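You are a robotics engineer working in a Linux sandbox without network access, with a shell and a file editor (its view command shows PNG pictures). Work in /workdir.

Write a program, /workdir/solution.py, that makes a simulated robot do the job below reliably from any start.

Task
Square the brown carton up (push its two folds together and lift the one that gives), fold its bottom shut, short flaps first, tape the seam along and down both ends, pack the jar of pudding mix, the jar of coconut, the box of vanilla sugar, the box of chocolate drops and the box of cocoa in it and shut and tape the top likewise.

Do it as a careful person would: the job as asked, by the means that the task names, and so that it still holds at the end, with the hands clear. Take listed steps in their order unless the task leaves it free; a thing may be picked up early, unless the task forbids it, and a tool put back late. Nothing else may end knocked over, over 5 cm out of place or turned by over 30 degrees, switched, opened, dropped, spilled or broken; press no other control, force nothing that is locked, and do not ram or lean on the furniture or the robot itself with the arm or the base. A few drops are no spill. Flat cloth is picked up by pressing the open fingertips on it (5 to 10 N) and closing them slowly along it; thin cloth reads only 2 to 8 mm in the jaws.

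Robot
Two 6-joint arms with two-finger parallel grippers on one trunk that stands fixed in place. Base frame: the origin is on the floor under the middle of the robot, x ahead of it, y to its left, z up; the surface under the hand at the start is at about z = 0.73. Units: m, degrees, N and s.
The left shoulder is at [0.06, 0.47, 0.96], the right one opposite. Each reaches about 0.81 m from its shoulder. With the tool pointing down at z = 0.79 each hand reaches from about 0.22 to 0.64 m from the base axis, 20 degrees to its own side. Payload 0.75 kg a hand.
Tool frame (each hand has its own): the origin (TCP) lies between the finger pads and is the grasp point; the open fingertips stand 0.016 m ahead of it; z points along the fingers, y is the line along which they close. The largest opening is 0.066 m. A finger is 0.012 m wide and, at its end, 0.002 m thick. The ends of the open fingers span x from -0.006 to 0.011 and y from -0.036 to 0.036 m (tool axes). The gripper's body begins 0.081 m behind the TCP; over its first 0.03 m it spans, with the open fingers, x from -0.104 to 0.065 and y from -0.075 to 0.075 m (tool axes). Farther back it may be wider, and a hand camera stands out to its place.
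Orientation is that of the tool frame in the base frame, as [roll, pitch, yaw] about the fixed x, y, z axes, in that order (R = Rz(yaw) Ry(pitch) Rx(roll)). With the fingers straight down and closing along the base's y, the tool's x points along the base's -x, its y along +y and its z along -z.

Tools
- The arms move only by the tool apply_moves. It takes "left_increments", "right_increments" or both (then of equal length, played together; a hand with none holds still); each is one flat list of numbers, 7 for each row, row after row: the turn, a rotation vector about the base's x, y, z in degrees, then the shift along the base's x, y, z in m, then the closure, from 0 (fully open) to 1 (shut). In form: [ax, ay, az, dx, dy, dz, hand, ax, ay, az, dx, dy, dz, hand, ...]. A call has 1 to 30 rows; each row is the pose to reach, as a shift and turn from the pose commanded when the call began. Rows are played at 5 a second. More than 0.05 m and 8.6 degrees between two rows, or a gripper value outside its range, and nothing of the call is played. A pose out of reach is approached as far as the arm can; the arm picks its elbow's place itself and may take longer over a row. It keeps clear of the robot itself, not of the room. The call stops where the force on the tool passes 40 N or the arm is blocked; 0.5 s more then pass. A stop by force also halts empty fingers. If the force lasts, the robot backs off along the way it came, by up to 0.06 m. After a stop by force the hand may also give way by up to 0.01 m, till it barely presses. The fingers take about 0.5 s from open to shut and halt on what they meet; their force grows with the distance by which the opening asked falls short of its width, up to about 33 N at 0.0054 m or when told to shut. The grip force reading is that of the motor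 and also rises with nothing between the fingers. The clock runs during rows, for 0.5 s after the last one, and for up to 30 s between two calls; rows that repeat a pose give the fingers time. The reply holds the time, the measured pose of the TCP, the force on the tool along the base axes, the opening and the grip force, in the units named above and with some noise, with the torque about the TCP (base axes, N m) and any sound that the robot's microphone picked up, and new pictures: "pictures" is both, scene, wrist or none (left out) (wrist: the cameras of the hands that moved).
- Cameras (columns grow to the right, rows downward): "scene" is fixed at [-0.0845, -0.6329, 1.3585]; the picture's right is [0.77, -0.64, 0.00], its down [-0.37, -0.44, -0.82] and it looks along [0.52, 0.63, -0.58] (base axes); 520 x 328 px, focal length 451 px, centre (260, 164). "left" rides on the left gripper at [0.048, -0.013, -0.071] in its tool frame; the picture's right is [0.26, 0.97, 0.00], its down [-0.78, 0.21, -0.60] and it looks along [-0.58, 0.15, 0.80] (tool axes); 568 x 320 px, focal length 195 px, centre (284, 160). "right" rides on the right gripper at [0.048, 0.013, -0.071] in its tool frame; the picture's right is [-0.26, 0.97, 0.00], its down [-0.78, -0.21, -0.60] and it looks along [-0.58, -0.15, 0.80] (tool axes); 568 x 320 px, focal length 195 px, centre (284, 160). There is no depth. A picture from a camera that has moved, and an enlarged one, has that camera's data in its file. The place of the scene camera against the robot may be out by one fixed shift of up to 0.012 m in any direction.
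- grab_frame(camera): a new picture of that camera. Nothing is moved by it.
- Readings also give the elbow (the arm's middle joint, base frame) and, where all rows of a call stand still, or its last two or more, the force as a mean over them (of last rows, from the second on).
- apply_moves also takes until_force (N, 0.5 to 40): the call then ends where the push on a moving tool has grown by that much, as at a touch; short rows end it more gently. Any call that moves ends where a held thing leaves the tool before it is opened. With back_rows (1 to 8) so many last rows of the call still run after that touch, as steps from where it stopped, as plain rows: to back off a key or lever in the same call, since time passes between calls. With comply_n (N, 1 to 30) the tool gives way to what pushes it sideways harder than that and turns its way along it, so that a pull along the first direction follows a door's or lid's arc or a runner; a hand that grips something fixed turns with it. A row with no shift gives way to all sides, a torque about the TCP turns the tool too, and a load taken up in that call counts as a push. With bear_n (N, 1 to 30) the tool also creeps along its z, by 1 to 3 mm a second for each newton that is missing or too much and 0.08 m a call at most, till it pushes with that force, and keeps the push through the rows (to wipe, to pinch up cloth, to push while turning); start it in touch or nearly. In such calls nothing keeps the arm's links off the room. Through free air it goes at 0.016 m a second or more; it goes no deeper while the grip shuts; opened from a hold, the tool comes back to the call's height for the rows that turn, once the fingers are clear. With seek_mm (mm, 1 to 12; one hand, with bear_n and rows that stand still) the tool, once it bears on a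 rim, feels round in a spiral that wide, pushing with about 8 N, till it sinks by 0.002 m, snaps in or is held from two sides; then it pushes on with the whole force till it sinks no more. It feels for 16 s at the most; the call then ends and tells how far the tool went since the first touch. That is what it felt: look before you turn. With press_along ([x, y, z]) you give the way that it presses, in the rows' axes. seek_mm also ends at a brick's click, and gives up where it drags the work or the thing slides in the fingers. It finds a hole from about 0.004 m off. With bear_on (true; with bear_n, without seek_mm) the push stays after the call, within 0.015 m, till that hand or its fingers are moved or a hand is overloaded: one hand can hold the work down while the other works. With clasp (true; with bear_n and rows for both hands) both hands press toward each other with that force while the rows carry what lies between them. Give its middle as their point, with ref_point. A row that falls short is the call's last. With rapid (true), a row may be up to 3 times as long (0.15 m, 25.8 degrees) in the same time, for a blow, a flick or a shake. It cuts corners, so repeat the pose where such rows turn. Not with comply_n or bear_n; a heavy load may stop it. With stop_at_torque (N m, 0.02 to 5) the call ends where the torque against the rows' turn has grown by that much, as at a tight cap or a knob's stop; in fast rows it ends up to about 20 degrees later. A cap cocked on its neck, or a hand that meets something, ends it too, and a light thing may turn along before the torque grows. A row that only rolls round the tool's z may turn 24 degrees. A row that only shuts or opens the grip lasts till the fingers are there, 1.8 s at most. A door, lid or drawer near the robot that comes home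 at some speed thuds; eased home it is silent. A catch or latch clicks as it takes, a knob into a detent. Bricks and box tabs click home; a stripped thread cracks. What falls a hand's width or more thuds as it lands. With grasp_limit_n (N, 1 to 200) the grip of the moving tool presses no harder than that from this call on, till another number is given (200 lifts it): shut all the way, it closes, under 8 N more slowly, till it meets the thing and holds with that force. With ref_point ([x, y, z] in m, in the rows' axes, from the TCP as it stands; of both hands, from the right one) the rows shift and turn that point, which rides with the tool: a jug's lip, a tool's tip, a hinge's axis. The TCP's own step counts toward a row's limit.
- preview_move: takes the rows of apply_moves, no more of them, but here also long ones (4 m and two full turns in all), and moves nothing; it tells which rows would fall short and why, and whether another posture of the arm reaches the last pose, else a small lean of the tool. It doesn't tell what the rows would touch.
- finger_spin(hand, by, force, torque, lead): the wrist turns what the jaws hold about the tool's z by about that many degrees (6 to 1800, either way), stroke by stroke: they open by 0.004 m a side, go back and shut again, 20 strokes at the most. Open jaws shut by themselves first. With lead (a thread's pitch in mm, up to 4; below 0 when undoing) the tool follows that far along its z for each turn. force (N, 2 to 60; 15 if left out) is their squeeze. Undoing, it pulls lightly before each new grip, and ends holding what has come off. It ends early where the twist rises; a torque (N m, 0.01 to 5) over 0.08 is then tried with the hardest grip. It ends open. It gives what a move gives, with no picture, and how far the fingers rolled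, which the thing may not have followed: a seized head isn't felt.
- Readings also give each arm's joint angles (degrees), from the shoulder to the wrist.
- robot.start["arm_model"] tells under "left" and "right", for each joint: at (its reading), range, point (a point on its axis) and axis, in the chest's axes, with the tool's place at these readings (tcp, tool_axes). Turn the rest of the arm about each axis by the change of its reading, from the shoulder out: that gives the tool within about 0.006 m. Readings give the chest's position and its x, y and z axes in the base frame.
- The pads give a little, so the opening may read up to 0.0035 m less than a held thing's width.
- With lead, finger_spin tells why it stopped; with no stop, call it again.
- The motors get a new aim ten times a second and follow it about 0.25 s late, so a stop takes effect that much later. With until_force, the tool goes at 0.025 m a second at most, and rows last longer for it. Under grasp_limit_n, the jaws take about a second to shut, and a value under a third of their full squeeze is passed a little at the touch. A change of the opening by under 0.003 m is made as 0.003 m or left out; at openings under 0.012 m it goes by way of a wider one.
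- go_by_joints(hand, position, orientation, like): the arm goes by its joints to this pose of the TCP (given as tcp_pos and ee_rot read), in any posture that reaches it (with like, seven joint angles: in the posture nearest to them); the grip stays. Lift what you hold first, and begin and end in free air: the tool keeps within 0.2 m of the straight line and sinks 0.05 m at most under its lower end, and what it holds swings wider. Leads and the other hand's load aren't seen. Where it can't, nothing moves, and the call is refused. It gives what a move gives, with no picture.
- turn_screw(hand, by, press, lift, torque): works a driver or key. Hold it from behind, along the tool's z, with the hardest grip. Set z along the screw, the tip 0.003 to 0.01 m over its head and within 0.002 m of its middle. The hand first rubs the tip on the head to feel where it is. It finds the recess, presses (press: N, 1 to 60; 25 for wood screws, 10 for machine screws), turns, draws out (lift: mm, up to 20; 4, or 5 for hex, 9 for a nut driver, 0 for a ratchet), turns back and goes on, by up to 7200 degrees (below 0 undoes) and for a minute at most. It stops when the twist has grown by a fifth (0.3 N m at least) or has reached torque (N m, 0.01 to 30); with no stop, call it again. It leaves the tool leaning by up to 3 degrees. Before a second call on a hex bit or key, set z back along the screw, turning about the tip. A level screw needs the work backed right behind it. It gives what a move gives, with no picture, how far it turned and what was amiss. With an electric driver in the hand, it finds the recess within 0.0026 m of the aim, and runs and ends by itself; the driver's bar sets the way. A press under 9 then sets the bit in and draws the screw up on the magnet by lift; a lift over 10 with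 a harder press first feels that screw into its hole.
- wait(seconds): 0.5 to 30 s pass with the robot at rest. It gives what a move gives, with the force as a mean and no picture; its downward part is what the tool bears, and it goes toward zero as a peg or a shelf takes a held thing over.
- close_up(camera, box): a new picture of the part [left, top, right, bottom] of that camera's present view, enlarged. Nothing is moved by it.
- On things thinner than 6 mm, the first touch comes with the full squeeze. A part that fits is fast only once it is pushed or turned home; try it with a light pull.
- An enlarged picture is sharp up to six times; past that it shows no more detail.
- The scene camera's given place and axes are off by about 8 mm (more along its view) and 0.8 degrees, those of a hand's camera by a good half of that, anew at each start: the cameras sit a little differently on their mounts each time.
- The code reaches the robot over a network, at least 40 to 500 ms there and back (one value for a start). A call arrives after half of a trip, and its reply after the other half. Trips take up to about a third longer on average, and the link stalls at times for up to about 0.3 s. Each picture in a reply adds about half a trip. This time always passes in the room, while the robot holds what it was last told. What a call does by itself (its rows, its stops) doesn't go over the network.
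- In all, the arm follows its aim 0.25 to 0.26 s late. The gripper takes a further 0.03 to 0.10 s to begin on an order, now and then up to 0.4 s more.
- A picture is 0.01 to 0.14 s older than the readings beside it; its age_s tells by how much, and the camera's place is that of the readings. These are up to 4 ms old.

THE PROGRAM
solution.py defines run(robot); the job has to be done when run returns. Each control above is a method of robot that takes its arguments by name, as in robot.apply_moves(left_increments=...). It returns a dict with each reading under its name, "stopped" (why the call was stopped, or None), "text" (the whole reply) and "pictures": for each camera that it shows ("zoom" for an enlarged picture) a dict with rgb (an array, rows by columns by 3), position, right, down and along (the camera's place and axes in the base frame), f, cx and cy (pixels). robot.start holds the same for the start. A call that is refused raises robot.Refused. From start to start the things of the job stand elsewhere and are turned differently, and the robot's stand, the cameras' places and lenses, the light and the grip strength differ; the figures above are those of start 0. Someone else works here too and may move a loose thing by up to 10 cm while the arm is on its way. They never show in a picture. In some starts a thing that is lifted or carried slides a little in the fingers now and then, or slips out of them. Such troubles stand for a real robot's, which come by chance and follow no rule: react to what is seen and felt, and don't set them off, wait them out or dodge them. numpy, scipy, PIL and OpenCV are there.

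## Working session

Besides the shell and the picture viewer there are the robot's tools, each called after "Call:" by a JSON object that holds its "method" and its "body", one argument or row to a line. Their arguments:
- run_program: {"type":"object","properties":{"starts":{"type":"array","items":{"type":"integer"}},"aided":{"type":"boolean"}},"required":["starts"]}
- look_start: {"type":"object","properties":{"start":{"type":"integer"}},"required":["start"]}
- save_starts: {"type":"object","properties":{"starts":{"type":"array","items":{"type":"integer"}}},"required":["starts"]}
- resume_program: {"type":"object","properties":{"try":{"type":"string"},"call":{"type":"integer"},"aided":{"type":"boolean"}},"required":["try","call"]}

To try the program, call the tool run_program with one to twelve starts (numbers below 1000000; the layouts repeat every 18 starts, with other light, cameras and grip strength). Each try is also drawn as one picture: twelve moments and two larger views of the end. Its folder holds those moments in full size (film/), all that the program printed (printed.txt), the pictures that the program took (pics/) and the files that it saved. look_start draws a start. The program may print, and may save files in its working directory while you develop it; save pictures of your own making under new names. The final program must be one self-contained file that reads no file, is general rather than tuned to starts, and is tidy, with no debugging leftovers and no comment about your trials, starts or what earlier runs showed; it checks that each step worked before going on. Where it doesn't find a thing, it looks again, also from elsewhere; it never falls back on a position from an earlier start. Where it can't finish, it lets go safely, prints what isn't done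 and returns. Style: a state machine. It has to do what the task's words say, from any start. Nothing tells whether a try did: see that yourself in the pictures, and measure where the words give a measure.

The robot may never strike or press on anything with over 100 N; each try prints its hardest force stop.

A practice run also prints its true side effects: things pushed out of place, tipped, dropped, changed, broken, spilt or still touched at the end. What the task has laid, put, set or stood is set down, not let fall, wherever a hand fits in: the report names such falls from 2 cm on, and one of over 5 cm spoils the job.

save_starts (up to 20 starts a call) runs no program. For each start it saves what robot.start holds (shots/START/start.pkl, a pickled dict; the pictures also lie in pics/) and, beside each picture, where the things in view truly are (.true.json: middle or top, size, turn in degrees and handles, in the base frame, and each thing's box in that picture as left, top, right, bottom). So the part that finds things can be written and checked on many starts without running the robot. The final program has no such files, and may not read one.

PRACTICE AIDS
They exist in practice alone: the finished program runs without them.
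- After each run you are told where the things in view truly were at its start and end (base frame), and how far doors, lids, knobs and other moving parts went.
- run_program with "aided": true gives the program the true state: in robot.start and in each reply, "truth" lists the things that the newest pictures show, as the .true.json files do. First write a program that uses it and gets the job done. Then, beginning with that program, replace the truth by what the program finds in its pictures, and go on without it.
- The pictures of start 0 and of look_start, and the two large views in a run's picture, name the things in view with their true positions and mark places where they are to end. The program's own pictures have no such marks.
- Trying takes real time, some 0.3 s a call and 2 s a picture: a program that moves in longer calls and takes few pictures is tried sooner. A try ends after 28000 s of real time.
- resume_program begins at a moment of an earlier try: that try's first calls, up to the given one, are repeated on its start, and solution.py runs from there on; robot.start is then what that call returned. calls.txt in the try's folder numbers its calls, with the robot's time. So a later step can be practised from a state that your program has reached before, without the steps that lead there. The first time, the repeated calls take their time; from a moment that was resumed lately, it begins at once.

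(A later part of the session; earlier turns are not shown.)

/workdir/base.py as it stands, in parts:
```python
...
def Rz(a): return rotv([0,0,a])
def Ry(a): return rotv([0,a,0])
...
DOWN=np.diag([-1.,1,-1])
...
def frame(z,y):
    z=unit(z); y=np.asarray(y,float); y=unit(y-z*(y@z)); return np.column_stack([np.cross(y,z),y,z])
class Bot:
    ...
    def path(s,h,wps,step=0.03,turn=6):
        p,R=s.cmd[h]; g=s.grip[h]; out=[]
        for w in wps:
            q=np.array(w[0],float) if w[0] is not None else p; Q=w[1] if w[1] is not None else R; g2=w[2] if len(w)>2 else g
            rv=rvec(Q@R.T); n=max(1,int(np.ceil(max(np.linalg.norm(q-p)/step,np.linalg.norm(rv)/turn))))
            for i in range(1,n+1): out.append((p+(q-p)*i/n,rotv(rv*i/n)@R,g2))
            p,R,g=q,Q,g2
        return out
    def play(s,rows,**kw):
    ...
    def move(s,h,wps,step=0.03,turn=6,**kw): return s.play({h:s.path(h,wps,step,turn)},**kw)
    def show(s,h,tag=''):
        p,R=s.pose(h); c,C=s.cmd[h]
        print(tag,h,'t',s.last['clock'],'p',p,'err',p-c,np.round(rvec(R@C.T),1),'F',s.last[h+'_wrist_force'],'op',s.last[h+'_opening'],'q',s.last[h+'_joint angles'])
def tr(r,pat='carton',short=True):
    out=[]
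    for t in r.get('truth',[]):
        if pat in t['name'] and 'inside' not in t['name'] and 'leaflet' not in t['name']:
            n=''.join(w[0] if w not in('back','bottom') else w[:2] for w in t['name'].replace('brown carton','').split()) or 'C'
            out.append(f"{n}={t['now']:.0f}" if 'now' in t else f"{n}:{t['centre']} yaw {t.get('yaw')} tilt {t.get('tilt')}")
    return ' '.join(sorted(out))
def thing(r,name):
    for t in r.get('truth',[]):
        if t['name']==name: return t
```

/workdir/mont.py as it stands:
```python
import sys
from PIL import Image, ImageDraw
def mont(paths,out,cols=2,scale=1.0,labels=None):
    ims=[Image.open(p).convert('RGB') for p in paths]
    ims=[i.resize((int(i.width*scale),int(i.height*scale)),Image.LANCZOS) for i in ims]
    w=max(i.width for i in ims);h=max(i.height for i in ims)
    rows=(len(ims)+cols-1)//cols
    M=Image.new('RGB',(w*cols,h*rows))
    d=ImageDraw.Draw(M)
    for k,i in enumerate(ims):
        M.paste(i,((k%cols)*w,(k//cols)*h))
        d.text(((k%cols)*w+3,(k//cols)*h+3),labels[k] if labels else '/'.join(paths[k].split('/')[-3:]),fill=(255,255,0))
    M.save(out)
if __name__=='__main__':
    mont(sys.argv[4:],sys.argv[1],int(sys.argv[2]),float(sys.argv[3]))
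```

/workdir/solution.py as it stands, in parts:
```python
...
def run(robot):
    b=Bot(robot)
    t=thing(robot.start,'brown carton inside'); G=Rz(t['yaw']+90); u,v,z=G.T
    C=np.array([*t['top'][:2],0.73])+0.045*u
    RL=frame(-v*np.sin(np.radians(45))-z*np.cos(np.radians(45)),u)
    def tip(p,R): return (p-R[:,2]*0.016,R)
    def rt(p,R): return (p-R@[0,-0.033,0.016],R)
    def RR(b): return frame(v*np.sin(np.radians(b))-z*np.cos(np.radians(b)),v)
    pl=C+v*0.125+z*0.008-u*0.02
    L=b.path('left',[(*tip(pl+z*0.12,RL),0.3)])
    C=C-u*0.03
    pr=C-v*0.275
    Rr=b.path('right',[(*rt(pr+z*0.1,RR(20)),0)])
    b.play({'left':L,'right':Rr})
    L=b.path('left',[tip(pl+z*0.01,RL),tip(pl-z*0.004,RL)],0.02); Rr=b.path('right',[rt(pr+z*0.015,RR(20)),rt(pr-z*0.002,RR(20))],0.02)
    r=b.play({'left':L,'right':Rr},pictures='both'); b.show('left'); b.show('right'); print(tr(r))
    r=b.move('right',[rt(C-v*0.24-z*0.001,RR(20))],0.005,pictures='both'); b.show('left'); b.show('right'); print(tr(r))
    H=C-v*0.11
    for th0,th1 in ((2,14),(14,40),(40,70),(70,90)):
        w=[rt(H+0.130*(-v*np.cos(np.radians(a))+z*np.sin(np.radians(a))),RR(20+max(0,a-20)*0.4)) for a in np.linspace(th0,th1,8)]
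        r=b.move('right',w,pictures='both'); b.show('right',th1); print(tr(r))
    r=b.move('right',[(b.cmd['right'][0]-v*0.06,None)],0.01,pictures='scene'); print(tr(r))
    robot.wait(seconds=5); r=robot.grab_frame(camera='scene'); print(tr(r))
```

```bash
cd /workdir; python3 - <<'E'
s=open('solution.py').read()
s=s.replace("pl=C+v*0.125+z*0.008-u*0.02","pl=C+v*0.115+z*0.008-u*0.02")
s=s.replace("""    r=b.move('right',[rt(C-v*0.24-z*0.001,RR(20))],0.005,pictures='both'); b.show('left'); b.show('right'); print(tr(r))
    H=C-v*0.11
""","""    for d in (0.24,0.23,0.222):
        r=b.move('right',[rt(C-v*d-z*0.001,RR(20))],0.005,pictures='both'); b.show('left'); b.show('right'); print(tr(r))
    H=C-v*0.095
""").replace("((2,14),(14,40),(40,70),(70,90))","((2,8),(8,20),(20,45),(45,70),(70,90))")
open('solution.py','w').write(s)
E
```

```text
(no output)
```

Call:
{"method": "run_program", "body": {
  "starts": [4],
  "aided": true
}}

```text
start 4: the program ran to its end; ended at 35 s after 13 calls; force stops 0; side effects: carton right is still touched; carton left bottom is still touched; picture: runs/007_start4/film.png
truly, at the start (base frame, m): brown carton middle [0.397, -0.267, 0.732], turned -94.0 degrees; jar of pudding mix middle [0.28, 0.176, 0.763], turned 153.0 degrees; brown carton inside top [0.352, -0.264, 0.808], turned -94.0 degrees; jar of coconut middle [0.367, 0.196, 0.763], turned 3.0 degrees; box of vanilla sugar middle [0.393, 0.018, 0.748], turned -107.0 degrees; box of chocolate drops middle [0.465, 0.025, 0.749], turned 101.0 degrees; box of cocoa middle [0.558, 0.048, 0.761], turned 88.0 degrees; brown carton left wall middle [0.399, -0.232, 0.738], turned to 2.0 degrees (shut 90.0, open 0.0); brown carton front bottom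 flap middle [0.308, -0.261, 0.732], turned to 0.0 degrees (shut 90.0, open 0.0); brown carton left bottom flap middle [0.314, -0.226, 0.738], turned to 0.0 degrees (shut 90.0, open 0.0); brown carton back wall middle [0.387, -0.416, 0.741], turned to 178.0 degrees (shut 90.0, open 0.0); brown carton back bottom flap middle [0.298, -0.41, 0.741], turned to 0.0 degrees (shut 90.0, open 0.0); brown carton left top flap middle [0.484, -0.237, 0.738], turned to 0.0 degrees (shut 90.0, open 0.0); brown carton front top flap middle [0.485, -0.273, 0.732], turned to 0.0 degrees (shut 90.0, open 0.0); brown carton back top flap middle [0.475, -0.422, 0.741], turned to 0.0 degrees (shut 90.0, open 0.0); carton leaflet middle [0.704, -0.29, 0.863], turned -90.0 degrees
truly, at the end (base frame, m): brown carton middle [0.406, -0.23, 0.778], turned -99.0 degrees; jar of pudding mix middle [0.28, 0.176, 0.763], turned 153.0 degrees; brown carton inside top [0.367, -0.191, 0.848], turned -99.0 degrees; jar of coconut middle [0.367, 0.196, 0.763], turned 3.0 degrees; box of vanilla sugar middle [0.393, 0.018, 0.748], turned -107.0 degrees; box of chocolate drops middle [0.465, 0.025, 0.749], turned 101.0 degrees; box of cocoa middle [0.558, 0.048, 0.761], turned 88.0 degrees; brown carton right wall middle [0.382, -0.394, 0.86], turned to 2.0 degrees (shut 90.0, open 0.0); brown carton left wall middle [0.411, -0.196, 0.769], turned to 2.0 degrees (shut 90.0, open 0.0); brown carton right bottom flap middle [0.298, -0.381, 0.86], turned to -0.0 degrees (shut 90.0, open 0.0); brown carton back wall middle [0.387, -0.36, 0.851], turned to 178.0 degrees (shut 90.0, open 0.0); brown carton left bottom flap middle [0.327, -0.183, 0.769], turned to 0.4 degrees (shut 90.0, open 0.0); brown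 carton back bottom flap middle [0.299, -0.347, 0.85], turned to 0.0 degrees (shut 90.0, open 0.0); brown carton front bottom flap middle [0.318, -0.217, 0.778], turned to -0.2 degrees (shut 90.0, open 0.0); brown carton left top flap middle [0.495, -0.208, 0.769], turned to 0.0 degrees (shut 90.0, open 0.0); brown carton back top flap middle [0.475, -0.373, 0.851], turned to 0.0 degrees (shut 90.0, open 0.0)
truly, parts that move: brown carton left wall turns from 90 (shut) to 0 (open) degrees: 2 at the start, 2 to 2 on the way, 2 at the end; brown carton front bottom flap turns from 90 (shut) to 0 (open) degrees: 0 at the start, -0.2 to 0.1 on the way, -0.2 at the end; brown carton left bottom flap turns from 90 (shut) to 0 (open) degrees: 0 at the start, 0 to 0.4 on the way, 0.4 at the end; brown carton back wall turns from 90 (shut) to 0 (open) degrees: 178 at the start, 178 to 178 on the way, 178 at the end; brown carton back bottom flap turns from 90 (shut) to 0 (open) degrees: 0 at the start, 0 to 0 on the way, 0 at the end; brown carton left top flap turns from 90 (shut) to 0 (open) degrees: 0 at the start, 0 to 0 on the way, 0 at the end; brown carton front top flap turns from 90 (shut) to 0 (open) degrees: 0 at the start, 0 to 0 on the way, 0 at the end; brown carton back top flap turns from 90 (shut) to 0 (open) degrees: 0 at the start, 0 to 0 on the way, 0 at the end
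 132.3, 36.4, 34.9, -43.5]
C:[0.402, -0.251, 0.732] yaw -95.0 tilt 0 babof=0 batf=0 baw=178 fbof=0 ftf=0 lbof=0 ltf=0 lw=2
 left t 11.0 p [ 0.389  -0.1312  0.7479] err [0.0032 0.0085 0.0026] [ 0.2  1.2 -0.5] F [-2.2, 9.3, 7.4] op 0.046 q [53.3, 68.8, 0.0, 45.6, 47.8, 39.9, -71.4]
 right t 11.0 p [ 0.3536 -0.4815  0.7574] err [ 0.0009 -0.0125  0.0021] [-0.4 -0.7 -1.2] F [6.9, -17.9, 3.2] op 0.0659 q [-15.4, 21.9, 0.0, 132.7, 36.7, 34.0, -42.6]
C:[0.406, -0.248, 0.732] yaw -96.0 tilt 0 babof=0 batf=0 baw=178 fbof=0 ftf=0 lbof=0 ltf=0 lw=2
 left t 12.5 p [ 0.3952 -0.1278  0.7479] err [0.0094 0.0119 0.0026] [0.2 1.2 0.1] F [0.7, 11.6, 8.8] op 0.046 q [52.8, 68.8, 0.0, 45.5, 47.7, 39.9, -71.4]
 right t 12.5 p [ 0.3536 -0.4762  0.7571] err [ 0.0003 -0.0152  0.0018] [-0.6 -0.7 -1.4] F [6.2, -22.8, 3.9] op 0.0661 q [-14.2, 21.7, 0.0, 133.1, 37.1, 33.3, -41.7]
C:[0.41, -0.244, 0.732] yaw -97.0 tilt 0 babof=0 batf=0 baw=178 fbof=0 ftf=0 lbof=0 ltf=0 lw=2
8 right t 15.2 p [ 0.3507 -0.4743  0.7711] err [-0.0024 -0.0115 -0.0033] [-0.3  0.  -1.3] F [5.3, -16.1, -8.3] op 0.0659 q [-14.1, 18.9, 0.0, 133.3, 34.5, 36.1, -38.3]
C:[0.41, -0.244, 0.736] yaw -97.0 tilt 2 babof=0 batf=0 baw=178 fbof=0 ftf=0 lbof=0 ltf=0 lw=2
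20 right t 18.0 p [ 0.3509 -0.4702  0.7971] err [-0.0027 -0.014  -0.0037] [-0.5 -0.1 -1.4] F [2.0, -19.2, -7.3] op 0.0661 q [-13.1, 13.7, 0.0, 133.3, 31.0, 39.9, -32.9]
C:[0.41, -0.243, 0.744] yaw -98.0 tilt 6 babof=0 batf=0 baw=178 fbof=0 ftf=0 lbof=0 ltf=0 lw=2 rbof=-0
45 right t 20.7 p [ 0.3497 -0.4333  0.847 ] err [-0.0057 -0.0023 -0.0053] [ 0.2  1.5 -1.1] F [-2.3, -2.6, -8.8] op 0.0659 q [-12.6, 7.7, 0.0, 132.2, 38.4, 52.8, -34.3]
C:[0.409, -0.235, 0.766] yaw -100.0 tilt 18 babof=0 baw=178 fbof=-0 lbof=0 ltf=0 lw=2 rbof=-0 rtf=-0 rw=2
70 right t 23.5 p [ 0.3531 -0.3907  0.8803] err [-0.0052 -0.0015 -0.0053] [ 0.2  1.7 -0.6] F [-3.5, -1.6, -7.5] op 0.0659 q [-9.7, 5.4, 0.0, 131.7, 47.8, 59.6, -35.9]
C:[0.41, -0.231, 0.78] yaw -99.0 tilt 26 babof=0 batf=0 baw=178 fbof=-0 ftf=0 lbof=0 ltf=0 lw=2 rbof=-0
90 right t 26.2 p [ 0.3677 -0.3655  0.8999] err [ 0.0067 -0.0159  0.0047] [-1.  -0.9 -2.8] F [-5.7, -19.5, 11.9] op 0.0661 q [-8.0, 4.9, 0.0, 131.7, 57.3, 60.5, -39.3]
C:[0.413, -0.222, 0.786] yaw -98.0 tilt 30 babof=0 batf=0 baw=178 fbof=-0 ftf=0 lbof=0 ltf=0 lw=2
C:[0.407, -0.229, 0.778] yaw -99.0 tilt 25 babof=0 batf=0 baw=178 fbof=-0 ftf=0 lbof=0 ltf=0 lw=2
C:[0.406, -0.23, 0.778] yaw -99.0 tilt 25 babof=0 batf=0 baw=178 fbof=-0 ftf=0 lbof=0 ltf=0 lw=2
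```

```bash
cd /workdir; cat > solution.py <<'E'
import sys; sys.path.insert(0,'/workdir')
from kin import *
def run(robot):
    b=Bot(robot)
    t=thing(robot.start,'brown carton inside'); G=Rz(t['yaw']+90); u,v,z=G.T
    C=np.array([*t['top'][:2],0.73])+0.045*u
    RL=frame(-v*np.sin(np.radians(45))-z*np.cos(np.radians(45)),u)
    def tip(p,R): return (p-R[:,2]*0.016,R)
    def rt(p,R): return (p-R@[0,-0.033,0.016],R)
    def RR(b): return frame(v*np.sin(np.radians(b))-z*np.cos(np.radians(b)),v)
    pl=C+v*0.115+z*0.008-u*0.03
    L=b.path('left',[(*tip(pl+z*0.12,RL),0.3)])
    C=C-u*0.03
    pr=C-v*0.275
    Rr=b.path('right',[(*rt(pr+z*0.1,RR(20)),0)])
    b.play({'left':L,'right':Rr})
    L=b.path('left',[tip(pl+z*0.01,RL),tip(pl-z*0.004,RL)],0.02); Rr=b.path('right',[rt(pr+z*0.015,RR(20)),rt(pr-z*0.002,RR(20))],0.02)
    r=b.play({'left':L,'right':Rr})
    for k,d in enumerate((0.235,0.225,0.218,0.212,0.206,0.2,0.194)):
        r=b.play({'right':b.path('right',[rt(C-v*d+z*0.002,RR(20))],0.005),'left':b.path('left',[tip(pl-z*0.004-v*0.003*k-u*0.004*k,RL)])},pictures='scene'); print(b.last['left_wrist_force'],b.last['right_wrist_force'],b.last['right_tcp_pos'],tr(r))
        if r['stopped']: break
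E
```

```text
(no output)
```

Call:
{"method": "run_program", "body": {
  "starts": [4],
  "aided": true
}}

```text
start 4: the program ran to its end; ended at 15 s after 7 calls; force stops 1, the hardest at 40 N; side effects: carton right is still touched; carton left is still touched; carton left bottom is still touched; picture: runs/008_start4/film.png
truly, at the start (base frame, m): brown carton middle [0.397, -0.267, 0.732], turned -94.0 degrees; jar of pudding mix middle [0.28, 0.176, 0.763], turned 153.0 degrees; brown carton inside top [0.352, -0.264, 0.808], turned -94.0 degrees; jar of coconut middle [0.367, 0.196, 0.763], turned 3.0 degrees; box of vanilla sugar middle [0.393, 0.018, 0.748], turned -107.0 degrees; box of chocolate drops middle [0.465, 0.025, 0.749], turned 101.0 degrees; box of cocoa middle [0.558, 0.048, 0.761], turned 88.0 degrees; brown carton left wall middle [0.399, -0.232, 0.738], turned to 2.0 degrees (shut 90.0, open 0.0); brown carton front bottom flap middle [0.308, -0.261, 0.732], turned to 0.0 degrees (shut 90.0, open 0.0); brown carton left bottom flap middle [0.314, -0.226, 0.738], turned to 0.0 degrees (shut 90.0, open 0.0); brown carton back wall middle [0.387, -0.416, 0.741], turned to 178.0 degrees (shut 90.0, open 0.0); brown carton back bottom flap middle [0.298, -0.41, 0.741], turned to 0.0 degrees (shut 90.0, open 0.0); brown carton left top flap middle [0.484, -0.237, 0.738], turned to 0.0 degrees (shut 90.0, open 0.0); brown carton front top flap middle [0.485, -0.273, 0.732], turned to 0.0 degrees (shut 90.0, open 0.0); brown carton back top flap middle [0.475, -0.422, 0.741], turned to 0.0 degrees (shut 90.0, open 0.0); carton leaflet middle [0.704, -0.29, 0.863], turned -90.0 degrees
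truly, at the end (base frame, m): brown carton middle [0.411, -0.246, 0.732], turned -96.0 degrees; jar of pudding mix middle [0.28, 0.176, 0.763], turned 153.0 degrees; brown carton inside top [0.367, -0.241, 0.809], turned -96.0 degrees; jar of coconut middle [0.367, 0.196, 0.763], turned 3.0 degrees; box of vanilla sugar middle [0.393, 0.018, 0.748], turned -107.0 degrees; box of chocolate drops middle [0.465, 0.025, 0.749], turned 101.0 degrees; box of cocoa middle [0.558, 0.048, 0.761], turned 88.0 degrees; brown carton back wall middle [0.394, -0.395, 0.741], turned to 178.0 degrees (shut 90.0, open 0.0); brown carton left wall middle [0.415, -0.211, 0.738], turned to 2.0 degrees (shut 90.0, open 0.0); brown carton left bottom flap middle [0.331, -0.202, 0.738], turned to 0.3 degrees (shut 90.0, open 0.0); brown carton back bottom flap middle [0.306, -0.385, 0.741], turned to 0.0 degrees (shut 90.0, open 0.0); brown carton front bottom flap middle [0.323, -0.236, 0.732], turned to 0.1 degrees (shut 90.0, open 0.0); brown carton left top flap middle [0.499, -0.221, 0.738], turned to 0.0 degrees (shut 90.0, open 0.0); brown carton back top flap middle [0.483, -0.405, 0.741], turned to 0.0 degrees (shut 90.0, open 0.0); red tape gun middle [0.404, -0.631, 0.759], turned 10.0 degrees; brown carton front top flap middle [0.499, -0.256, 0.732], turned to 0.0 degrees (shut 90.0, open 0.0)
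truly, parts that move: brown carton left wall turns from 90 (shut) to 0 (open) degrees: 2 at the start, 2 to 2 on the way, 2 at the end; brown carton front bottom flap turns from 90 (shut) to 0 (open) degrees: 0 at the start, 0 to 0.1 on the way, 0.1 at the end; brown carton left bottom flap turns from 90 (shut) to 0 (open) degrees: 0 at the start, 0 to 0.3 on the way, 0.3 at the end; brown carton back wall turns from 90 (shut) to 0 (open) degrees: 178 at the start, 178 to 178 on the way, 178 at the end; brown carton back bottom flap turns from 90 (shut) to 0 (open) degrees: 0 at the start, 0 to 0 on the way, 0 at the end; brown carton left top flap turns from 90 (shut) to 0 (open) degrees: 0 at the start, 0 to 0 on the way, 0 at the end; brown carton front top flap turns from 90 (shut) to 0 (open) degrees: 0 at the start, 0 to 0 on the way, 0 at the end; brown carton back top flap turns from 90 (shut) to 0 (open) degrees: 0 at the start, 0 to 0 on the way, 0 at the end
[-8.6, 18.1, 10.5] [9.3, -14.1, -4.8] [0.3516, -0.482, 0.7574] C:[0.406, -0.249, 0.732] yaw -96.0 tilt 0 babof=0 batf=0 baw=178 fbof=0 ftf=0 lbof=0 ltf=0 lw=2
[-3.2, 16.7, 11.4] [5.6, -23.8, -3.4] [0.3523, -0.48, 0.7571] C:[0.408, -0.248, 0.732] yaw -96.0 tilt 0 babof=0 batf=0 baw=178 fbof=0 ftf=0 lbof=0 ltf=0 lw=2
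[-4.4, 24.1, 14.4] [4.3, -32.0, 2.2] [0.353, -0.4782, 0.7569] C:[0.409, -0.247, 0.732] yaw -96.0 tilt 0 babof=0 batf=0 baw=178 fbof=0 ftf=0 lbof=0 ltf=0 lw=2
[-2.9, 26.6, 15.2] [4.8, -38.7, -0.6] [0.3537, -0.4776, 0.7569] C:[0.41, -0.246, 0.732] yaw -96.0 tilt 0 babof=0 batf=0 baw=178 fbof=0 ftf=0 lbof=0 ltf=0 lw=2
STOP stopped in row 2 (right hand): the force on the tool passed its limit at 40 N (the readings are from after the stop); the commanded pose is now the measured one
[-6.9, 8.6, 2.9] [-0.3, 0.3, 0.5] [0.3548, -0.4786, 0.7565] C:[0.411, -0.246, 0.732] yaw -96.0 tilt 0 babof=0 batf=0 baw=178 fbof=0 ftf=0 lbof=0 ltf=0 lw=2
```

```bash
cd /workdir; python3 - <<'E'
s=open('solution.py').read()
s=s[:s.index("    for k,d in")]+'''    for k,(d,h) in enumerate(((0.235,0),(0.219,0),(0.215,0.008),(0.213,0.016),(0.21,0.026),(0.206,0.04),(0.2,0.055),(0.19,0.07))):
        k=min(k+1,3)
        r=b.play({'right':b.path('right',[rt(C-v*d+z*(0.002+h),RR(20))],0.004),'left':b.path('left',[tip(pl-z*0.004-v*0.003*k-u*0.004*k,RL)])},pictures='scene'); print(b.last['left_wrist_force'],b.last['right_wrist_force'],b.last['right_tcp_pos'],tr(r))
        if r['stopped']: break
'''
open('solution.py','w').write(s)
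E
```

```text
(no output)
```

Call:
{"method": "run_program", "body": {
  "starts": [4],
  "aided": true
}}

```text
start 4: the program ran to its end; ended at 22 s after 10 calls; force stops 1, the hardest at 40 N; side effects: carton right is still touched; carton left bottom is still touched; picture: runs/009_start4/film.png
truly, at the start (base frame, m): brown carton middle [0.397, -0.267, 0.732], turned -94.0 degrees; jar of pudding mix middle [0.28, 0.176, 0.763], turned 153.0 degrees; brown carton inside top [0.352, -0.264, 0.808], turned -94.0 degrees; jar of coconut middle [0.367, 0.196, 0.763], turned 3.0 degrees; box of vanilla sugar middle [0.393, 0.018, 0.748], turned -107.0 degrees; box of chocolate drops middle [0.465, 0.025, 0.749], turned 101.0 degrees; box of cocoa middle [0.558, 0.048, 0.761], turned 88.0 degrees; brown carton left wall middle [0.399, -0.232, 0.738], turned to 2.0 degrees (shut 90.0, open 0.0); brown carton front bottom flap middle [0.308, -0.261, 0.732], turned to 0.0 degrees (shut 90.0, open 0.0); brown carton left bottom flap middle [0.314, -0.226, 0.738], turned to 0.0 degrees (shut 90.0, open 0.0); brown carton back wall middle [0.387, -0.416, 0.741], turned to 178.0 degrees (shut 90.0, open 0.0); brown carton back bottom flap middle [0.298, -0.41, 0.741], turned to 0.0 degrees (shut 90.0, open 0.0); brown carton left top flap middle [0.484, -0.237, 0.738], turned to 0.0 degrees (shut 90.0, open 0.0); brown carton front top flap middle [0.485, -0.273, 0.732], turned to 0.0 degrees (shut 90.0, open 0.0); brown carton back top flap middle [0.475, -0.422, 0.741], turned to 0.0 degrees (shut 90.0, open 0.0); carton leaflet middle [0.704, -0.29, 0.863], turned -90.0 degrees
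truly, at the end (base frame, m): brown carton middle [0.411, -0.245, 0.749], turned -97.0 degrees; jar of pudding mix middle [0.28, 0.176, 0.763], turned 153.0 degrees; brown carton inside top [0.368, -0.228, 0.825], turned -97.0 degrees; jar of coconut middle [0.367, 0.196, 0.763], turned 3.0 degrees; box of vanilla sugar middle [0.393, 0.018, 0.748], turned -107.0 degrees; box of chocolate drops middle [0.465, 0.025, 0.749], turned 101.0 degrees; box of cocoa middle [0.558, 0.048, 0.761], turned 88.0 degrees; brown carton right bottom flap middle [0.305, -0.416, 0.78], turned to -0.0 degrees (shut 90.0, open 0.0); brown carton left wall middle [0.415, -0.21, 0.75], turned to 2.0 degrees (shut 90.0, open 0.0); brown carton back wall middle [0.393, -0.391, 0.781], turned to 178.0 degrees (shut 90.0, open 0.0); brown carton left bottom flap middle [0.331, -0.2, 0.749], turned to 0.5 degrees (shut 90.0, open 0.0); brown carton back bottom flap middle [0.305, -0.38, 0.781], turned to 0.0 degrees (shut 90.0, open 0.0); brown carton front bottom flap middle [0.323, -0.235, 0.749], turned to -0.2 degrees (shut 90.0, open 0.0); brown carton left top flap middle [0.499, -0.22, 0.75], turned to 0.0 degrees (shut 90.0, open 0.0); brown carton back top flap middle [0.482, -0.402, 0.781], turned to 0.0 degrees (shut 90.0, open 0.0); brown carton front top flap middle [0.499, -0.256, 0.749], turned to 0.0 degrees (shut 90.0, open 0.0)
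truly, parts that move: brown carton left wall turns from 90 (shut) to 0 (open) degrees: 2 at the start, 2 to 2.1 on the way, 2 at the end; brown carton front bottom flap turns from 90 (shut) to 0 (open) degrees: 0 at the start, -0.2 to 0 on the way, -0.2 at the end; brown carton left bottom flap turns from 90 (shut) to 0 (open) degrees: 0 at the start, 0 to 0.5 on the way, 0.5 at the end; brown carton back wall turns from 90 (shut) to 0 (open) degrees: 178 at the start, 178 to 178 on the way, 178 at the end; brown carton back bottom flap turns from 90 (shut) to 0 (open) degrees: 0 at the start, 0 to 0 on the way, 0 at the end; brown carton left top flap turns from 90 (shut) to 0 (open) degrees: 0 at the start, 0 to 0 on the way, 0 at the end; brown carton front top flap turns from 90 (shut) to 0 (open) degrees: 0 at the start, 0 to 0 on the way, 0 at the end; brown carton back top flap turns from 90 (shut) to 0 (open) degrees: 0 at the start, 0 to 0 on the way, 0 at the end
[-8.1, 19.0, 11.2] [8.6, -16.0, -3.9] [0.3516, -0.4842, 0.7572] C:[0.404, -0.251, 0.732] yaw -95.0 tilt 0 babof=0 batf=0 baw=178 fbof=0 ftf=0 lbof=0 ltf=0 lw=2
[-3.1, 21.3, 11.7] [5.9, -30.2, -0.1] [0.353, -0.4788, 0.7568] C:[0.409, -0.247, 0.732] yaw -96.0 tilt 0 babof=0 batf=0 baw=178 fbof=0 ftf=0 lbof=0 ltf=0 lw=2
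[0.4, 22.1, 13.9] [5.1, -33.6, -8.9] [0.3542, -0.4779, 0.762] C:[0.41, -0.247, 0.733] yaw -96.0 tilt 1 babof=0 batf=0 baw=178 fbof=0 ftf=0 lbof=0 ltf=0 lw=2
[1.4, 22.0, 13.7] [4.6, -34.7, -7.4] [0.3548, -0.4772, 0.7711] C:[0.41, -0.247, 0.736] yaw -96.0 tilt 2 babof=0 batf=0 baw=178 fbof=0 ftf=0 lbof=0 ltf=0 lw=2
[0.7, 22.4, 15.7] [0.8, -36.8, -7.0] [0.3551, -0.4759, 0.7809] C:[0.41, -0.246, 0.739] yaw -96.0 tilt 4 babof=0 batf=0 baw=178 fbof=0 ftf=0 lbof=0 ltf=0 lw=2
[1.7, 22.5, 15.0] [-0.6, -34.4, -4.3] [0.3551, -0.4732, 0.7963] C:[0.411, -0.246, 0.743] yaw -96.0 tilt 6 babof=0 batf=0 baw=178 fbof=0 ftf=0 lbof=0 ltf=0 lw=2
[1.2, 22.9, 14.5] [-4.2, -39.1, -3.6] [0.354, -0.4704, 0.8108] C:[0.411, -0.245, 0.748] yaw -97.0 tilt 8 babof=0 batf=0 baw=178 fbof=-0 ftf=0 lbof=0 ltf=0 lw=2
STOP stopped in row 3 (right hand): the force on the tool passed its limit at 40 N (the readings are from after the stop); the commanded pose is now the measured one
[-5.2, 7.7, 2.4] [-2.8, -1.0, 2.9] [0.3537, -0.4705, 0.8138] C:[0.411, -0.245, 0.749] yaw -97.0 tilt 9 babof=0 batf=0 baw=178 fbof=-0 ftf=0 lbof=0 ltf=0 lw=2
```

```bash
cd /workdir; cat >> base.py <<'E'
CAM={'left':np.array([0.048,-0.013,-0.071]),'right':np.array([0.048,0.013,-0.071])}
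def zoom(robot,cam,pic,P,half):
    d=np.asarray(P)-pic['position']; z=d@pic['along']; u=pic['cx']+pic['f']*(d@pic['right'])/z; v=pic['cy']+pic['f']*(d@pic['down'])/z
    h=half*pic['f']/z; H,W=pic['rgb'].shape[:2]
    box=[int(max(0,u-h*1.6)),int(max(0,v-h)),int(min(W,u+h*1.6)),int(min(H,v+h))]
    try: return robot.close_up(camera=cam,box=box)
    except robot.Refused as e: print(e)
def aim(h,tgt,yaw,el,dist):
    a=Rz(yaw)@np.array([np.cos(np.radians(el)),0,-np.sin(np.radians(el))])
    R=Rz(yaw)@Ry(-(90-el)+15)@DOWN
    return tgt-a*dist-R@CAM[h],R
E
cat > solution.py <<'E'
import sys; sys.path.insert(0,'/workdir')
from kin import *
def run(robot):
    b=Bot(robot)
    t=thing(robot.start,'brown carton inside'); G=Rz(t['yaw']+90); u,v,z=G.T
    C=np.array([*t['top'][:2],0.73])+0.045*u
    # gripper photos
    b.move('left',[([0.36,0.10,0.92],Rz(90)@DOWN,1)])
    T=np.array([0.36,0.10,0.97])
    r=b.move('right',[aim('right',T,90,5,0.3)],pictures='wrist'); b.show('left'); b.show('right'); zoom(robot,'right',r['pictures']['right'],T,0.09)
    b.move('left',[([0.36,0.10,0.92],DOWN,1)]); zoom(robot,'right',r['pictures']['right'],T,0.09);b.show('left')
    b.move('left',[([0.36,0.10,0.92],Rz(0.1)@DOWN,0)])
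    b.move('left',[([0.33,0.2,1.0],DOWN,0)])
    T=C+v*0.11-u*0.08
    r=b.move('left',[aim('left',T,-80,35,0.14)],pictures='wrist'); zoom(robot,'left',r['pictures']['left'],T,0.035)
    T=C+v*0.11+u*0.08; zoom(robot,'left',r['pictures']['left'],T,0.035)
    b.move('left',[([0.33,0.2,1.0],DOWN,0)])
    T=C-v*0.04-u*0.09
    r=b.move('right',[([0.3,-0.2,1.0],DOWN),aim('right',T,16,85,0.16)],pictures='wrist'); zoom(robot,'right',r['pictures']['right'],T,0.05)
    T=C-v*0.25-u*0.08
    r=b.move('right',[aim('right',T,16,85,0.16)],pictures='wrist'); zoom(robot,'right',r['pictures']['right'],T,0.05)
E
```

```text
(no output)
```

Call:
{"method": "run_program", "body": {
  "starts": [16],
  "aided": true
}}

```text
start 16: the program ran to its end; ended at 33 s after 15 calls; force stops 0; side effects: none; picture: runs/010_start16/film.png
truly, at the start (base frame, m): brown carton middle [0.367, -0.149, 0.732], turned -74.0 degrees; jar of pudding mix middle [0.379, 0.285, 0.763], turned 124.0 degrees; brown carton inside top [0.324, -0.161, 0.808], turned -74.0 degrees; jar of coconut middle [0.593, 0.09, 0.763], turned 61.0 degrees; box of vanilla sugar middle [0.339, 0.138, 0.748], turned -152.0 degrees; box of chocolate drops middle [0.44, 0.167, 0.749], turned 174.0 degrees; box of cocoa middle [0.463, 0.086, 0.761], turned 128.0 degrees; brown carton left wall middle [0.358, -0.115, 0.738], turned to 2.0 degrees (shut 90.0, open 0.0); brown carton back wall middle [0.407, -0.294, 0.741], turned to 178.0 degrees (shut 90.0, open 0.0); brown carton front bottom flap middle [0.282, -0.173, 0.732], turned to 0.0 degrees (shut 90.0, open 0.0); brown carton left bottom flap middle [0.276, -0.138, 0.738], turned to 0.0 degrees (shut 90.0, open 0.0); brown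 carton back bottom flap middle [0.322, -0.317, 0.741], turned to 0.0 degrees (shut 90.0, open 0.0); brown carton front top flap middle [0.453, -0.125, 0.732], turned to 0.0 degrees (shut 90.0, open 0.0); brown carton left top flap middle [0.44, -0.093, 0.738], turned to 0.0 degrees (shut 90.0, open 0.0); brown carton back top flap middle [0.493, -0.27, 0.741], turned to 0.0 degrees (shut 90.0, open 0.0)
truly, at the end (base frame, m): brown carton middle [0.367, -0.149, 0.732], turned -74.0 degrees; jar of pudding mix middle [0.379, 0.285, 0.763], turned 124.0 degrees; brown carton inside top [0.324, -0.161, 0.808], turned -74.0 degrees; jar of coconut middle [0.593, 0.09, 0.763], turned 61.0 degrees; box of vanilla sugar middle [0.339, 0.138, 0.748], turned -152.0 degrees; box of chocolate drops middle [0.44, 0.167, 0.749], turned 174.0 degrees; box of cocoa middle [0.463, 0.086, 0.761], turned 128.0 degrees; brown carton back bottom flap middle [0.322, -0.317, 0.741], turned to 0.0 degrees (shut 90.0, open 0.0); brown carton back wall middle [0.407, -0.294, 0.741], turned to 178.0 degrees (shut 90.0, open 0.0); brown carton back top flap middle [0.493, -0.27, 0.741], turned to 0.0 degrees (shut 90.0, open 0.0); red tape gun middle [0.554, -0.537, 0.759], turned 3.0 degrees; brown carton front bottom flap middle [0.282, -0.173, 0.732], turned to 0.0 degrees (shut 90.0, open 0.0); brown carton left bottom flap middle [0.276, -0.138, 0.738], turned to 0.0 degrees (shut 90.0, open 0.0); brown carton left wall middle [0.358, -0.115, 0.738], turned to 2.0 degrees (shut 90.0, open 0.0); brown carton front top flap middle [0.453, -0.125, 0.732], turned to 0.0 degrees (shut 90.0, open 0.0); brown carton left top flap middle [0.44, -0.093, 0.738], turned to 0.0 degrees (shut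 90.0, open 0.0)
truly, parts that move: brown carton left wall turns from 90 (shut) to 0 (open) degrees: 2 at the start, 2 to 2 on the way, 2 at the end; brown carton back wall turns from 90 (shut) to 0 (open) degrees: 178 at the start, 178 to 178 on the way, 178 at the end; brown carton front bottom flap turns from 90 (shut) to 0 (open) degrees: 0 at the start, 0 to 0 on the way, 0 at the end; brown carton left bottom flap turns from 90 (shut) to 0 (open) degrees: 0 at the start, 0 to 0 on the way, 0 at the end; brown carton back bottom flap turns from 90 (shut) to 0 (open) degrees: 0 at the start, 0 to 0 on the way, 0 at the end; brown carton front top flap turns from 90 (shut) to 0 (open) degrees: 0 at the start, 0 to 0 on the way, 0 at the end; brown carton left top flap turns from 90 (shut) to 0 (open) degrees: 0 at the start, 0 to 0 on the way, 0 at the end; brown carton back top flap turns from 90 (shut) to 0 (open) degrees: 0 at the start, 0 to 0 on the way, 0 at the end
 left t 8.3 p [0.3584 0.1021 0.926 ] err [-0.0016  0.0021  0.006 ] [ 1.3 -0.4 -0.3] F [-0.4, 0.5, 3.0] op 0.0 q [51.5, 26.3, 0.0, 78.6, -1.2, 75.9, 141.4]
 right t 8.3 p [ 0.3695 -0.1173  1.0173] err [-0.0035 -0.0016  0.0003] [-0.1  0.8  0.6] F [-10.1, -3.4, 0.6] op 0.066 q [27.9, 8.1, 0.0, 114.8, 86.1, 57.0, -116.0]
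 left t 12.3 p [0.3579 0.1009 0.9187] err [-0.0021  0.0009 -0.0013] [0.  0.  0.3] F [3.8, -5.1, 0.8] op 0.0 q [51.1, 26.3, 0.0, 80.0, 0.1, 73.8, 51.3]
```

```bash
cd /workdir; cat > last.sh <<'E'
ls -d runs/* | tail -1
E
R=$(sh last.sh); python3 - $R <<'E'
import sys,glob,numpy as np
from PIL import Image
from mont import mont
out=[]
for i,f in enumerate(sorted(glob.glob(sys.argv[1]+'/pics/*zoom.png'))):
    im=np.array(Image.open(f)).astype(float); im=255*(im/255)**0.6
    Image.fromarray(im.astype(np.uint8)).save(f'view/t{i}.png'); out.append(f'view/t{i}.png')
mont(out,'view/a.png',3,0.92)
E
```

```text
(no output)
```

View /workdir/view/a.png

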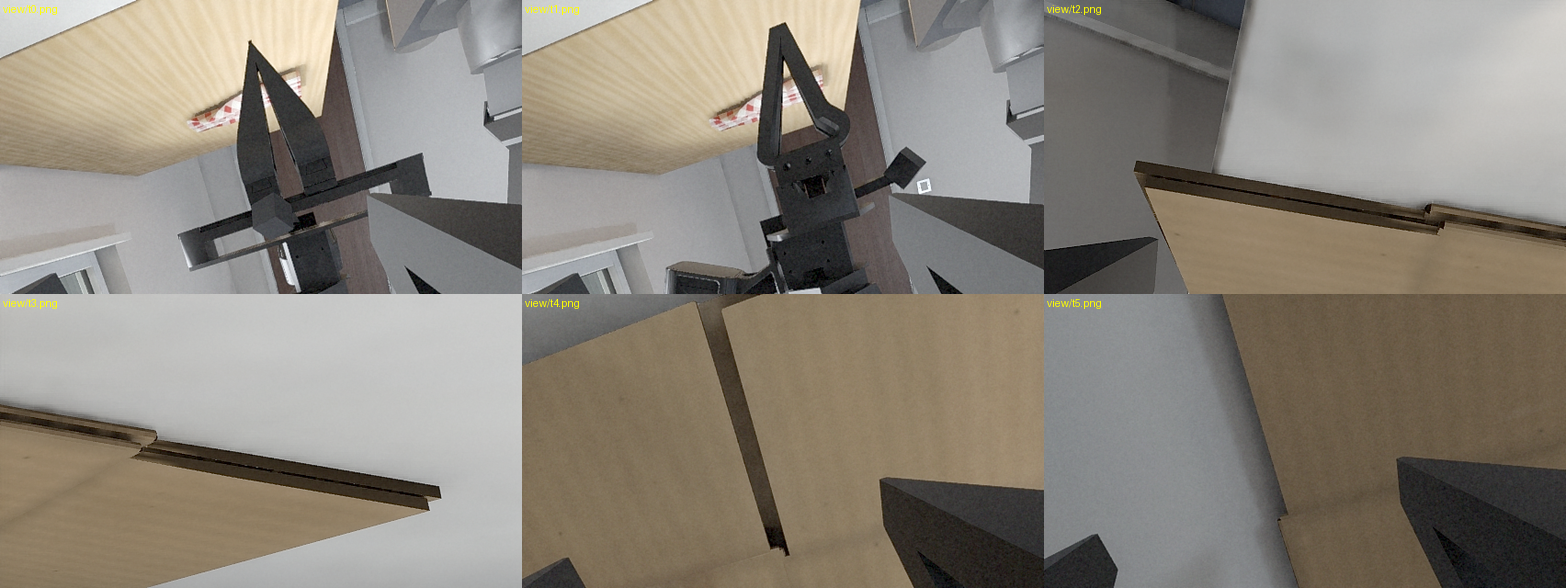

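```bash
cd /workdir; cat > solution.py <<'E'
import sys; sys.path.insert(0,'/workdir')
from kin import *
def run(robot):
    b=Bot(robot); r=robot.start
    def tip(p,R): return (p-R@[0.002,0,0.016],R,1)
    for bl,br,hr in ((42,16,0.0),(42,0,0.0),(42,35,0.006),(16,16,0)):
        t=thing(r,'brown carton inside'); G=Rz(t['yaw']+90); u,v,z=G.T
        C=np.array([*t['top'][:2],0.73])+0.045*u
        RL=frame(-v*np.sin(np.radians(bl))-z*np.cos(np.radians(bl)),v)
        RR=frame(v*np.sin(np.radians(br))-z*np.cos(np.radians(br)),v)
        pl=C+v*0.122; pr=C-v*0.272+z*hr
        b.play({'left':b.path('left',[tip(pl+z*0.06,RL)]),'right':b.path('right',[tip(pr+z*0.06,RR)])})
        b.play({'left':b.path('left',[tip(pl-z*0.003,RL)],0.01),'right':b.path('right',[tip(pr-z*0.003*(hr==0),RR)],0.01)})
        print('variant',bl,br,hr,b.last['left_tcp_pos'],b.last['right_tcp_pos'])
        for d,h in ((0.022,0),(0.026,0.012),(0.029,0.03)):
            r=b.play({'right':b.path('right',[tip(pr+v*d+z*h,RR)],0.003),'left':b.path('left',[tip(pl-z*0.003-v*0.026,RL)],0.003)},pictures='scene'); print(b.last['left_wrist_force'],b.last['right_wrist_force'],b.last['right_tcp_pos'],tr(r))
            if r['stopped']: break
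        w=thing(r,'brown carton left wall') or thing(r,'brown carton back wall')
        if 5<w['now']<175: break
        b.move('right',[tip(pr+v*0.02,RR)],0.01)
        b.play({'left':b.path('left',[tip(pl+z*0.005,RL),tip(pl+z*0.06,RL)],0.02),'right':b.path('right',[tip(pr,RR),tip(pr+z*0.06,RR)],0.02)})
        r=robot.grab_frame(camera='scene')
E
```

```text
(no output)
```

Call:
{"method": "run_program", "body": {
  "starts": [16],
  "aided": true
}}

```text
start 16: the program ran to its end; ended at 44 s after 26 calls; force stops 3, the hardest at 40 N; side effects: none; picture: runs/011_start16/film.png
truly, at the start (base frame, m): brown carton middle [0.367, -0.149, 0.732], turned -74.0 degrees; jar of pudding mix middle [0.379, 0.285, 0.763], turned 124.0 degrees; brown carton inside top [0.324, -0.161, 0.808], turned -74.0 degrees; jar of coconut middle [0.593, 0.09, 0.763], turned 61.0 degrees; box of vanilla sugar middle [0.339, 0.138, 0.748], turned -152.0 degrees; box of chocolate drops middle [0.44, 0.167, 0.749], turned 174.0 degrees; box of cocoa middle [0.463, 0.086, 0.761], turned 128.0 degrees; brown carton left wall middle [0.358, -0.115, 0.738], turned to 2.0 degrees (shut 90.0, open 0.0); brown carton back wall middle [0.407, -0.294, 0.741], turned to 178.0 degrees (shut 90.0, open 0.0); brown carton front bottom flap middle [0.282, -0.173, 0.732], turned to 0.0 degrees (shut 90.0, open 0.0); brown carton left bottom flap middle [0.276, -0.138, 0.738], turned to 0.0 degrees (shut 90.0, open 0.0); brown carton back bottom flap middle [0.322, -0.317, 0.741], turned to 0.0 degrees (shut 90.0, open 0.0); brown carton front top flap middle [0.453, -0.125, 0.732], turned to 0.0 degrees (shut 90.0, open 0.0); brown carton left top flap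 middle [0.44, -0.093, 0.738], turned to 0.0 degrees (shut 90.0, open 0.0); brown carton back top flap middle [0.493, -0.27, 0.741], turned to 0.0 degrees (shut 90.0, open 0.0)
truly, at the end (base frame, m): brown carton middle [0.372, -0.142, 0.732], turned -78.0 degrees; jar of pudding mix middle [0.379, 0.285, 0.763], turned 124.0 degrees; brown carton inside top [0.328, -0.152, 0.808], turned -78.0 degrees; jar of coconut middle [0.593, 0.09, 0.763], turned 61.0 degrees; box of vanilla sugar middle [0.338, 0.144, 0.748], turned -157.0 degrees; box of chocolate drops middle [0.44, 0.167, 0.749], turned 174.0 degrees; box of cocoa middle [0.463, 0.086, 0.761], turned 128.0 degrees; brown carton right wall middle [0.412, -0.323, 0.734], turned to 2.0 degrees (shut 90.0, open 0.0); brown carton left wall middle [0.364, -0.108, 0.738], turned to 2.0 degrees (shut 90.0, open 0.0); brown carton back wall middle [0.404, -0.288, 0.741], turned to 178.0 degrees (shut 90.0, open 0.0); brown carton left bottom flap middle [0.281, -0.126, 0.738], turned to 0.1 degrees (shut 90.0, open 0.0); brown carton left top flap middle [0.447, -0.089, 0.738], turned to 0.0 degrees (shut 90.0, open 0.0); brown carton back bottom flap middle [0.317, -0.307, 0.741], turned to 0.1 degrees (shut 90.0, open 0.0); brown carton back top flap middle [0.491, -0.269, 0.741], turned to 0.1 degrees (shut 90.0, open 0.0); brown carton front bottom flap middle [0.285, -0.161, 0.732], turned to 0.1 degrees (shut 90.0, open 0.0); brown carton front top flap middle [0.458, -0.123, 0.732], turned to 0.2 degrees (shut 90.0, open 0.0)
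truly, parts that move: brown carton left wall turns from 90 (shut) to 0 (open) degrees: 2 at the start, 2 to 2 on the way, 2 at the end; brown carton back wall turns from 90 (shut) to 0 (open) degrees: 178 at the start, 178 to 178 on the way, 178 at the end; brown carton front bottom flap turns from 90 (shut) to 0 (open) degrees: 0 at the start, 0 to 0.1 on the way, 0.1 at the end; brown carton left bottom flap turns from 90 (shut) to 0 (open) degrees: 0 at the start, 0 to 0.1 on the way, 0.1 at the end; brown carton back bottom flap turns from 90 (shut) to 0 (open) degrees: 0 at the start, 0 to 0.1 on the way, 0.1 at the end; brown carton front top flap turns from 90 (shut) to 0 (open) degrees: 0 at the start, 0 to 0.2 on the way, 0.2 at the end; brown carton left top flap turns from 90 (shut) to 0 (open) degrees: 0 at the start, 0 to 0 on the way, 0 at the end; brown carton back top flap turns from 90 (shut) to 0 (open) degrees: 0 at the start, 0 to 0.1 on the way, 0.1 at the end
variant 42 16 0.0 [0.33, -0.0177, 0.7471] [0.4405, -0.4143, 0.7483]
STOP stopped in row 9 (left hand): the force on the tool passed its limit at 40 N (the readings are from after the stop); the commanded pose is now the measured one
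[2.3, -2.7, 1.2] [2.1, -1.4, 1.6] [0.4392, -0.4055, 0.7466] C:[0.37, -0.151, 0.732] yaw -75.0 tilt 0 babof=0 batf=0 baw=178 fbof=0 ftf=0 lbof=0 ltf=0 lw=2
variant 42 0 0.0 [0.3363, -0.0175, 0.747] [0.4456, -0.4076, 0.7484]
STOP stopped in row 9 (left hand): the force on the tool passed its limit at 40 N (the readings are from after the stop); the commanded pose is now the measured one
[2.6, -1.6, -0.8] [-0.4, -0.3, -0.5] [0.4438, -0.4069, 0.747] C:[0.375, -0.15, 0.732] yaw -76.0 tilt 0 babof=0 batf=0 baw=178 fbof=0 ftf=0 lbof=0 ltf=0 lw=2
variant 42 35 0.006 [0.3352, -0.0092, 0.7553] [0.4325, -0.404, 0.7539]
[-9.8, 24.4, 17.5] [9.1, -13.4, -0.5] [0.4354, -0.3967, 0.7495] C:[0.369, -0.141, 0.732] yaw -77.0 tilt 0 babof=0 batf=0 baw=178 fbof=0 ftf=0 lbof=0 ltf=0 lw=2
[-9.4, 22.6, 17.8] [12.6, -16.7, -10.5] [0.4339, -0.3973, 0.7543] C:[0.369, -0.141, 0.733] yaw -77.0 tilt 1 babof=0 batf=0 baw=178 fbof=0 ftf=0 lbof=0 ltf=0 lw=2
[-8.6, 22.5, 15.9] [13.6, -18.2, -8.6] [0.4354, -0.3968, 0.7724] C:[0.369, -0.141, 0.739] yaw -77.0 tilt 4 babof=0 batf=0 baw=178 fbof=0 ftf=0 lbof=0 ltf=0 lw=2
variant 16 16 0 [0.3447, -0.018, 0.7507] [0.4378, -0.408, 0.7501]
STOP stopped in row 9 (left hand): the force on the tool passed its limit at 40 N (the readings are from after the stop); the commanded pose is now the measured one
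[6.5, -10.5, 2.4] [-0.6, -0.2, -0.8] [0.4357, -0.3985, 0.7473] C:[0.372, -0.143, 0.732] yaw -77.0 tilt 0 babof=0 batf=0 baw=178 fbof=0 ftf=0 lbof=0 ltf=0 lw=2
```

```bash
cd /workdir; cat > solution.py <<'E'
import sys; sys.path.insert(0,'/workdir')
from kin import *
def run(robot):
    b=Bot(robot); r=robot.start
    def tip(p,R): return (p-R@[0.002,0,0.016],R,1)
    for bl,br,hl,hr in ((16,16,0,0),(30,0,0,0.0),(42,10,0,0),(35,35,0.003,0.010),(0,0,0,0)):
        t=thing(r,'brown carton inside'); G=Rz(t['yaw']+90); u,v,z=G.T
        C=np.array([*t['top'][:2],0.73])+0.045*u
        RL=frame(-v*np.sin(np.radians(bl))-z*np.cos(np.radians(bl)),v)
        RR=frame(v*np.sin(np.radians(br))-z*np.cos(np.radians(br)),v)
        pl=C+v*0.126+z*(hl-0.003); pr=C-v*0.276+z*(hr-0.003)
        b.play({'left':b.path('left',[tip(pl+z*0.06,RL)]),'right':b.path('right',[tip(pr+z*0.06,RR)])})
        b.play({'left':b.path('left',[tip(pl,RL)],0.01),'right':b.path('right',[tip(pr,RR)],0.01)})
        for d in np.arange(0.016,0.04,0.002):
            r=b.play({'right':b.path('right',[tip(pr+v*d,RR)],0.004),'left':b.path('left',[tip(pl-v*d,RL)],0.004)})
            if r['stopped'] or np.linalg.norm(r['left_wrist_force'])>29 or np.linalg.norm(r['right_wrist_force'])>29: break
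        print('variant',bl,br,hr,round(d,3),b.last['left_tcp_pos'],b.last['right_tcp_pos'],b.last['left_wrist_force'],b.last['right_wrist_force'])
        for e,h in ((0.001,0.015),(0.003,0.035)):
            r=b.play({'right':b.path('right',[tip(pr+v*(d+e)+z*h,RR)],0.003)},pictures='scene'); print(b.last['left_wrist_force'],b.last['right_wrist_force'],b.last['right_tcp_pos'][2],tr(r)[:45],tr(r).split('lw=')[-1][:3])
            if r['stopped']: break
        w=thing(r,'brown carton left wall') or thing(r,'brown carton back wall')
        if 5<w['now']<175: break
        b.move('right',[tip(pr+v*0.015,RR)],0.01)
        b.play({'left':b.path('left',[tip(pl+z*0.005,RL),tip(pl+z*0.06,RL)],0.02),'right':b.path('right',[tip(pr,RR),tip(pr+z*0.06,RR)],0.02)})
        r=robot.grab_frame(camera='scene')
E
```

```text
(no output)
```

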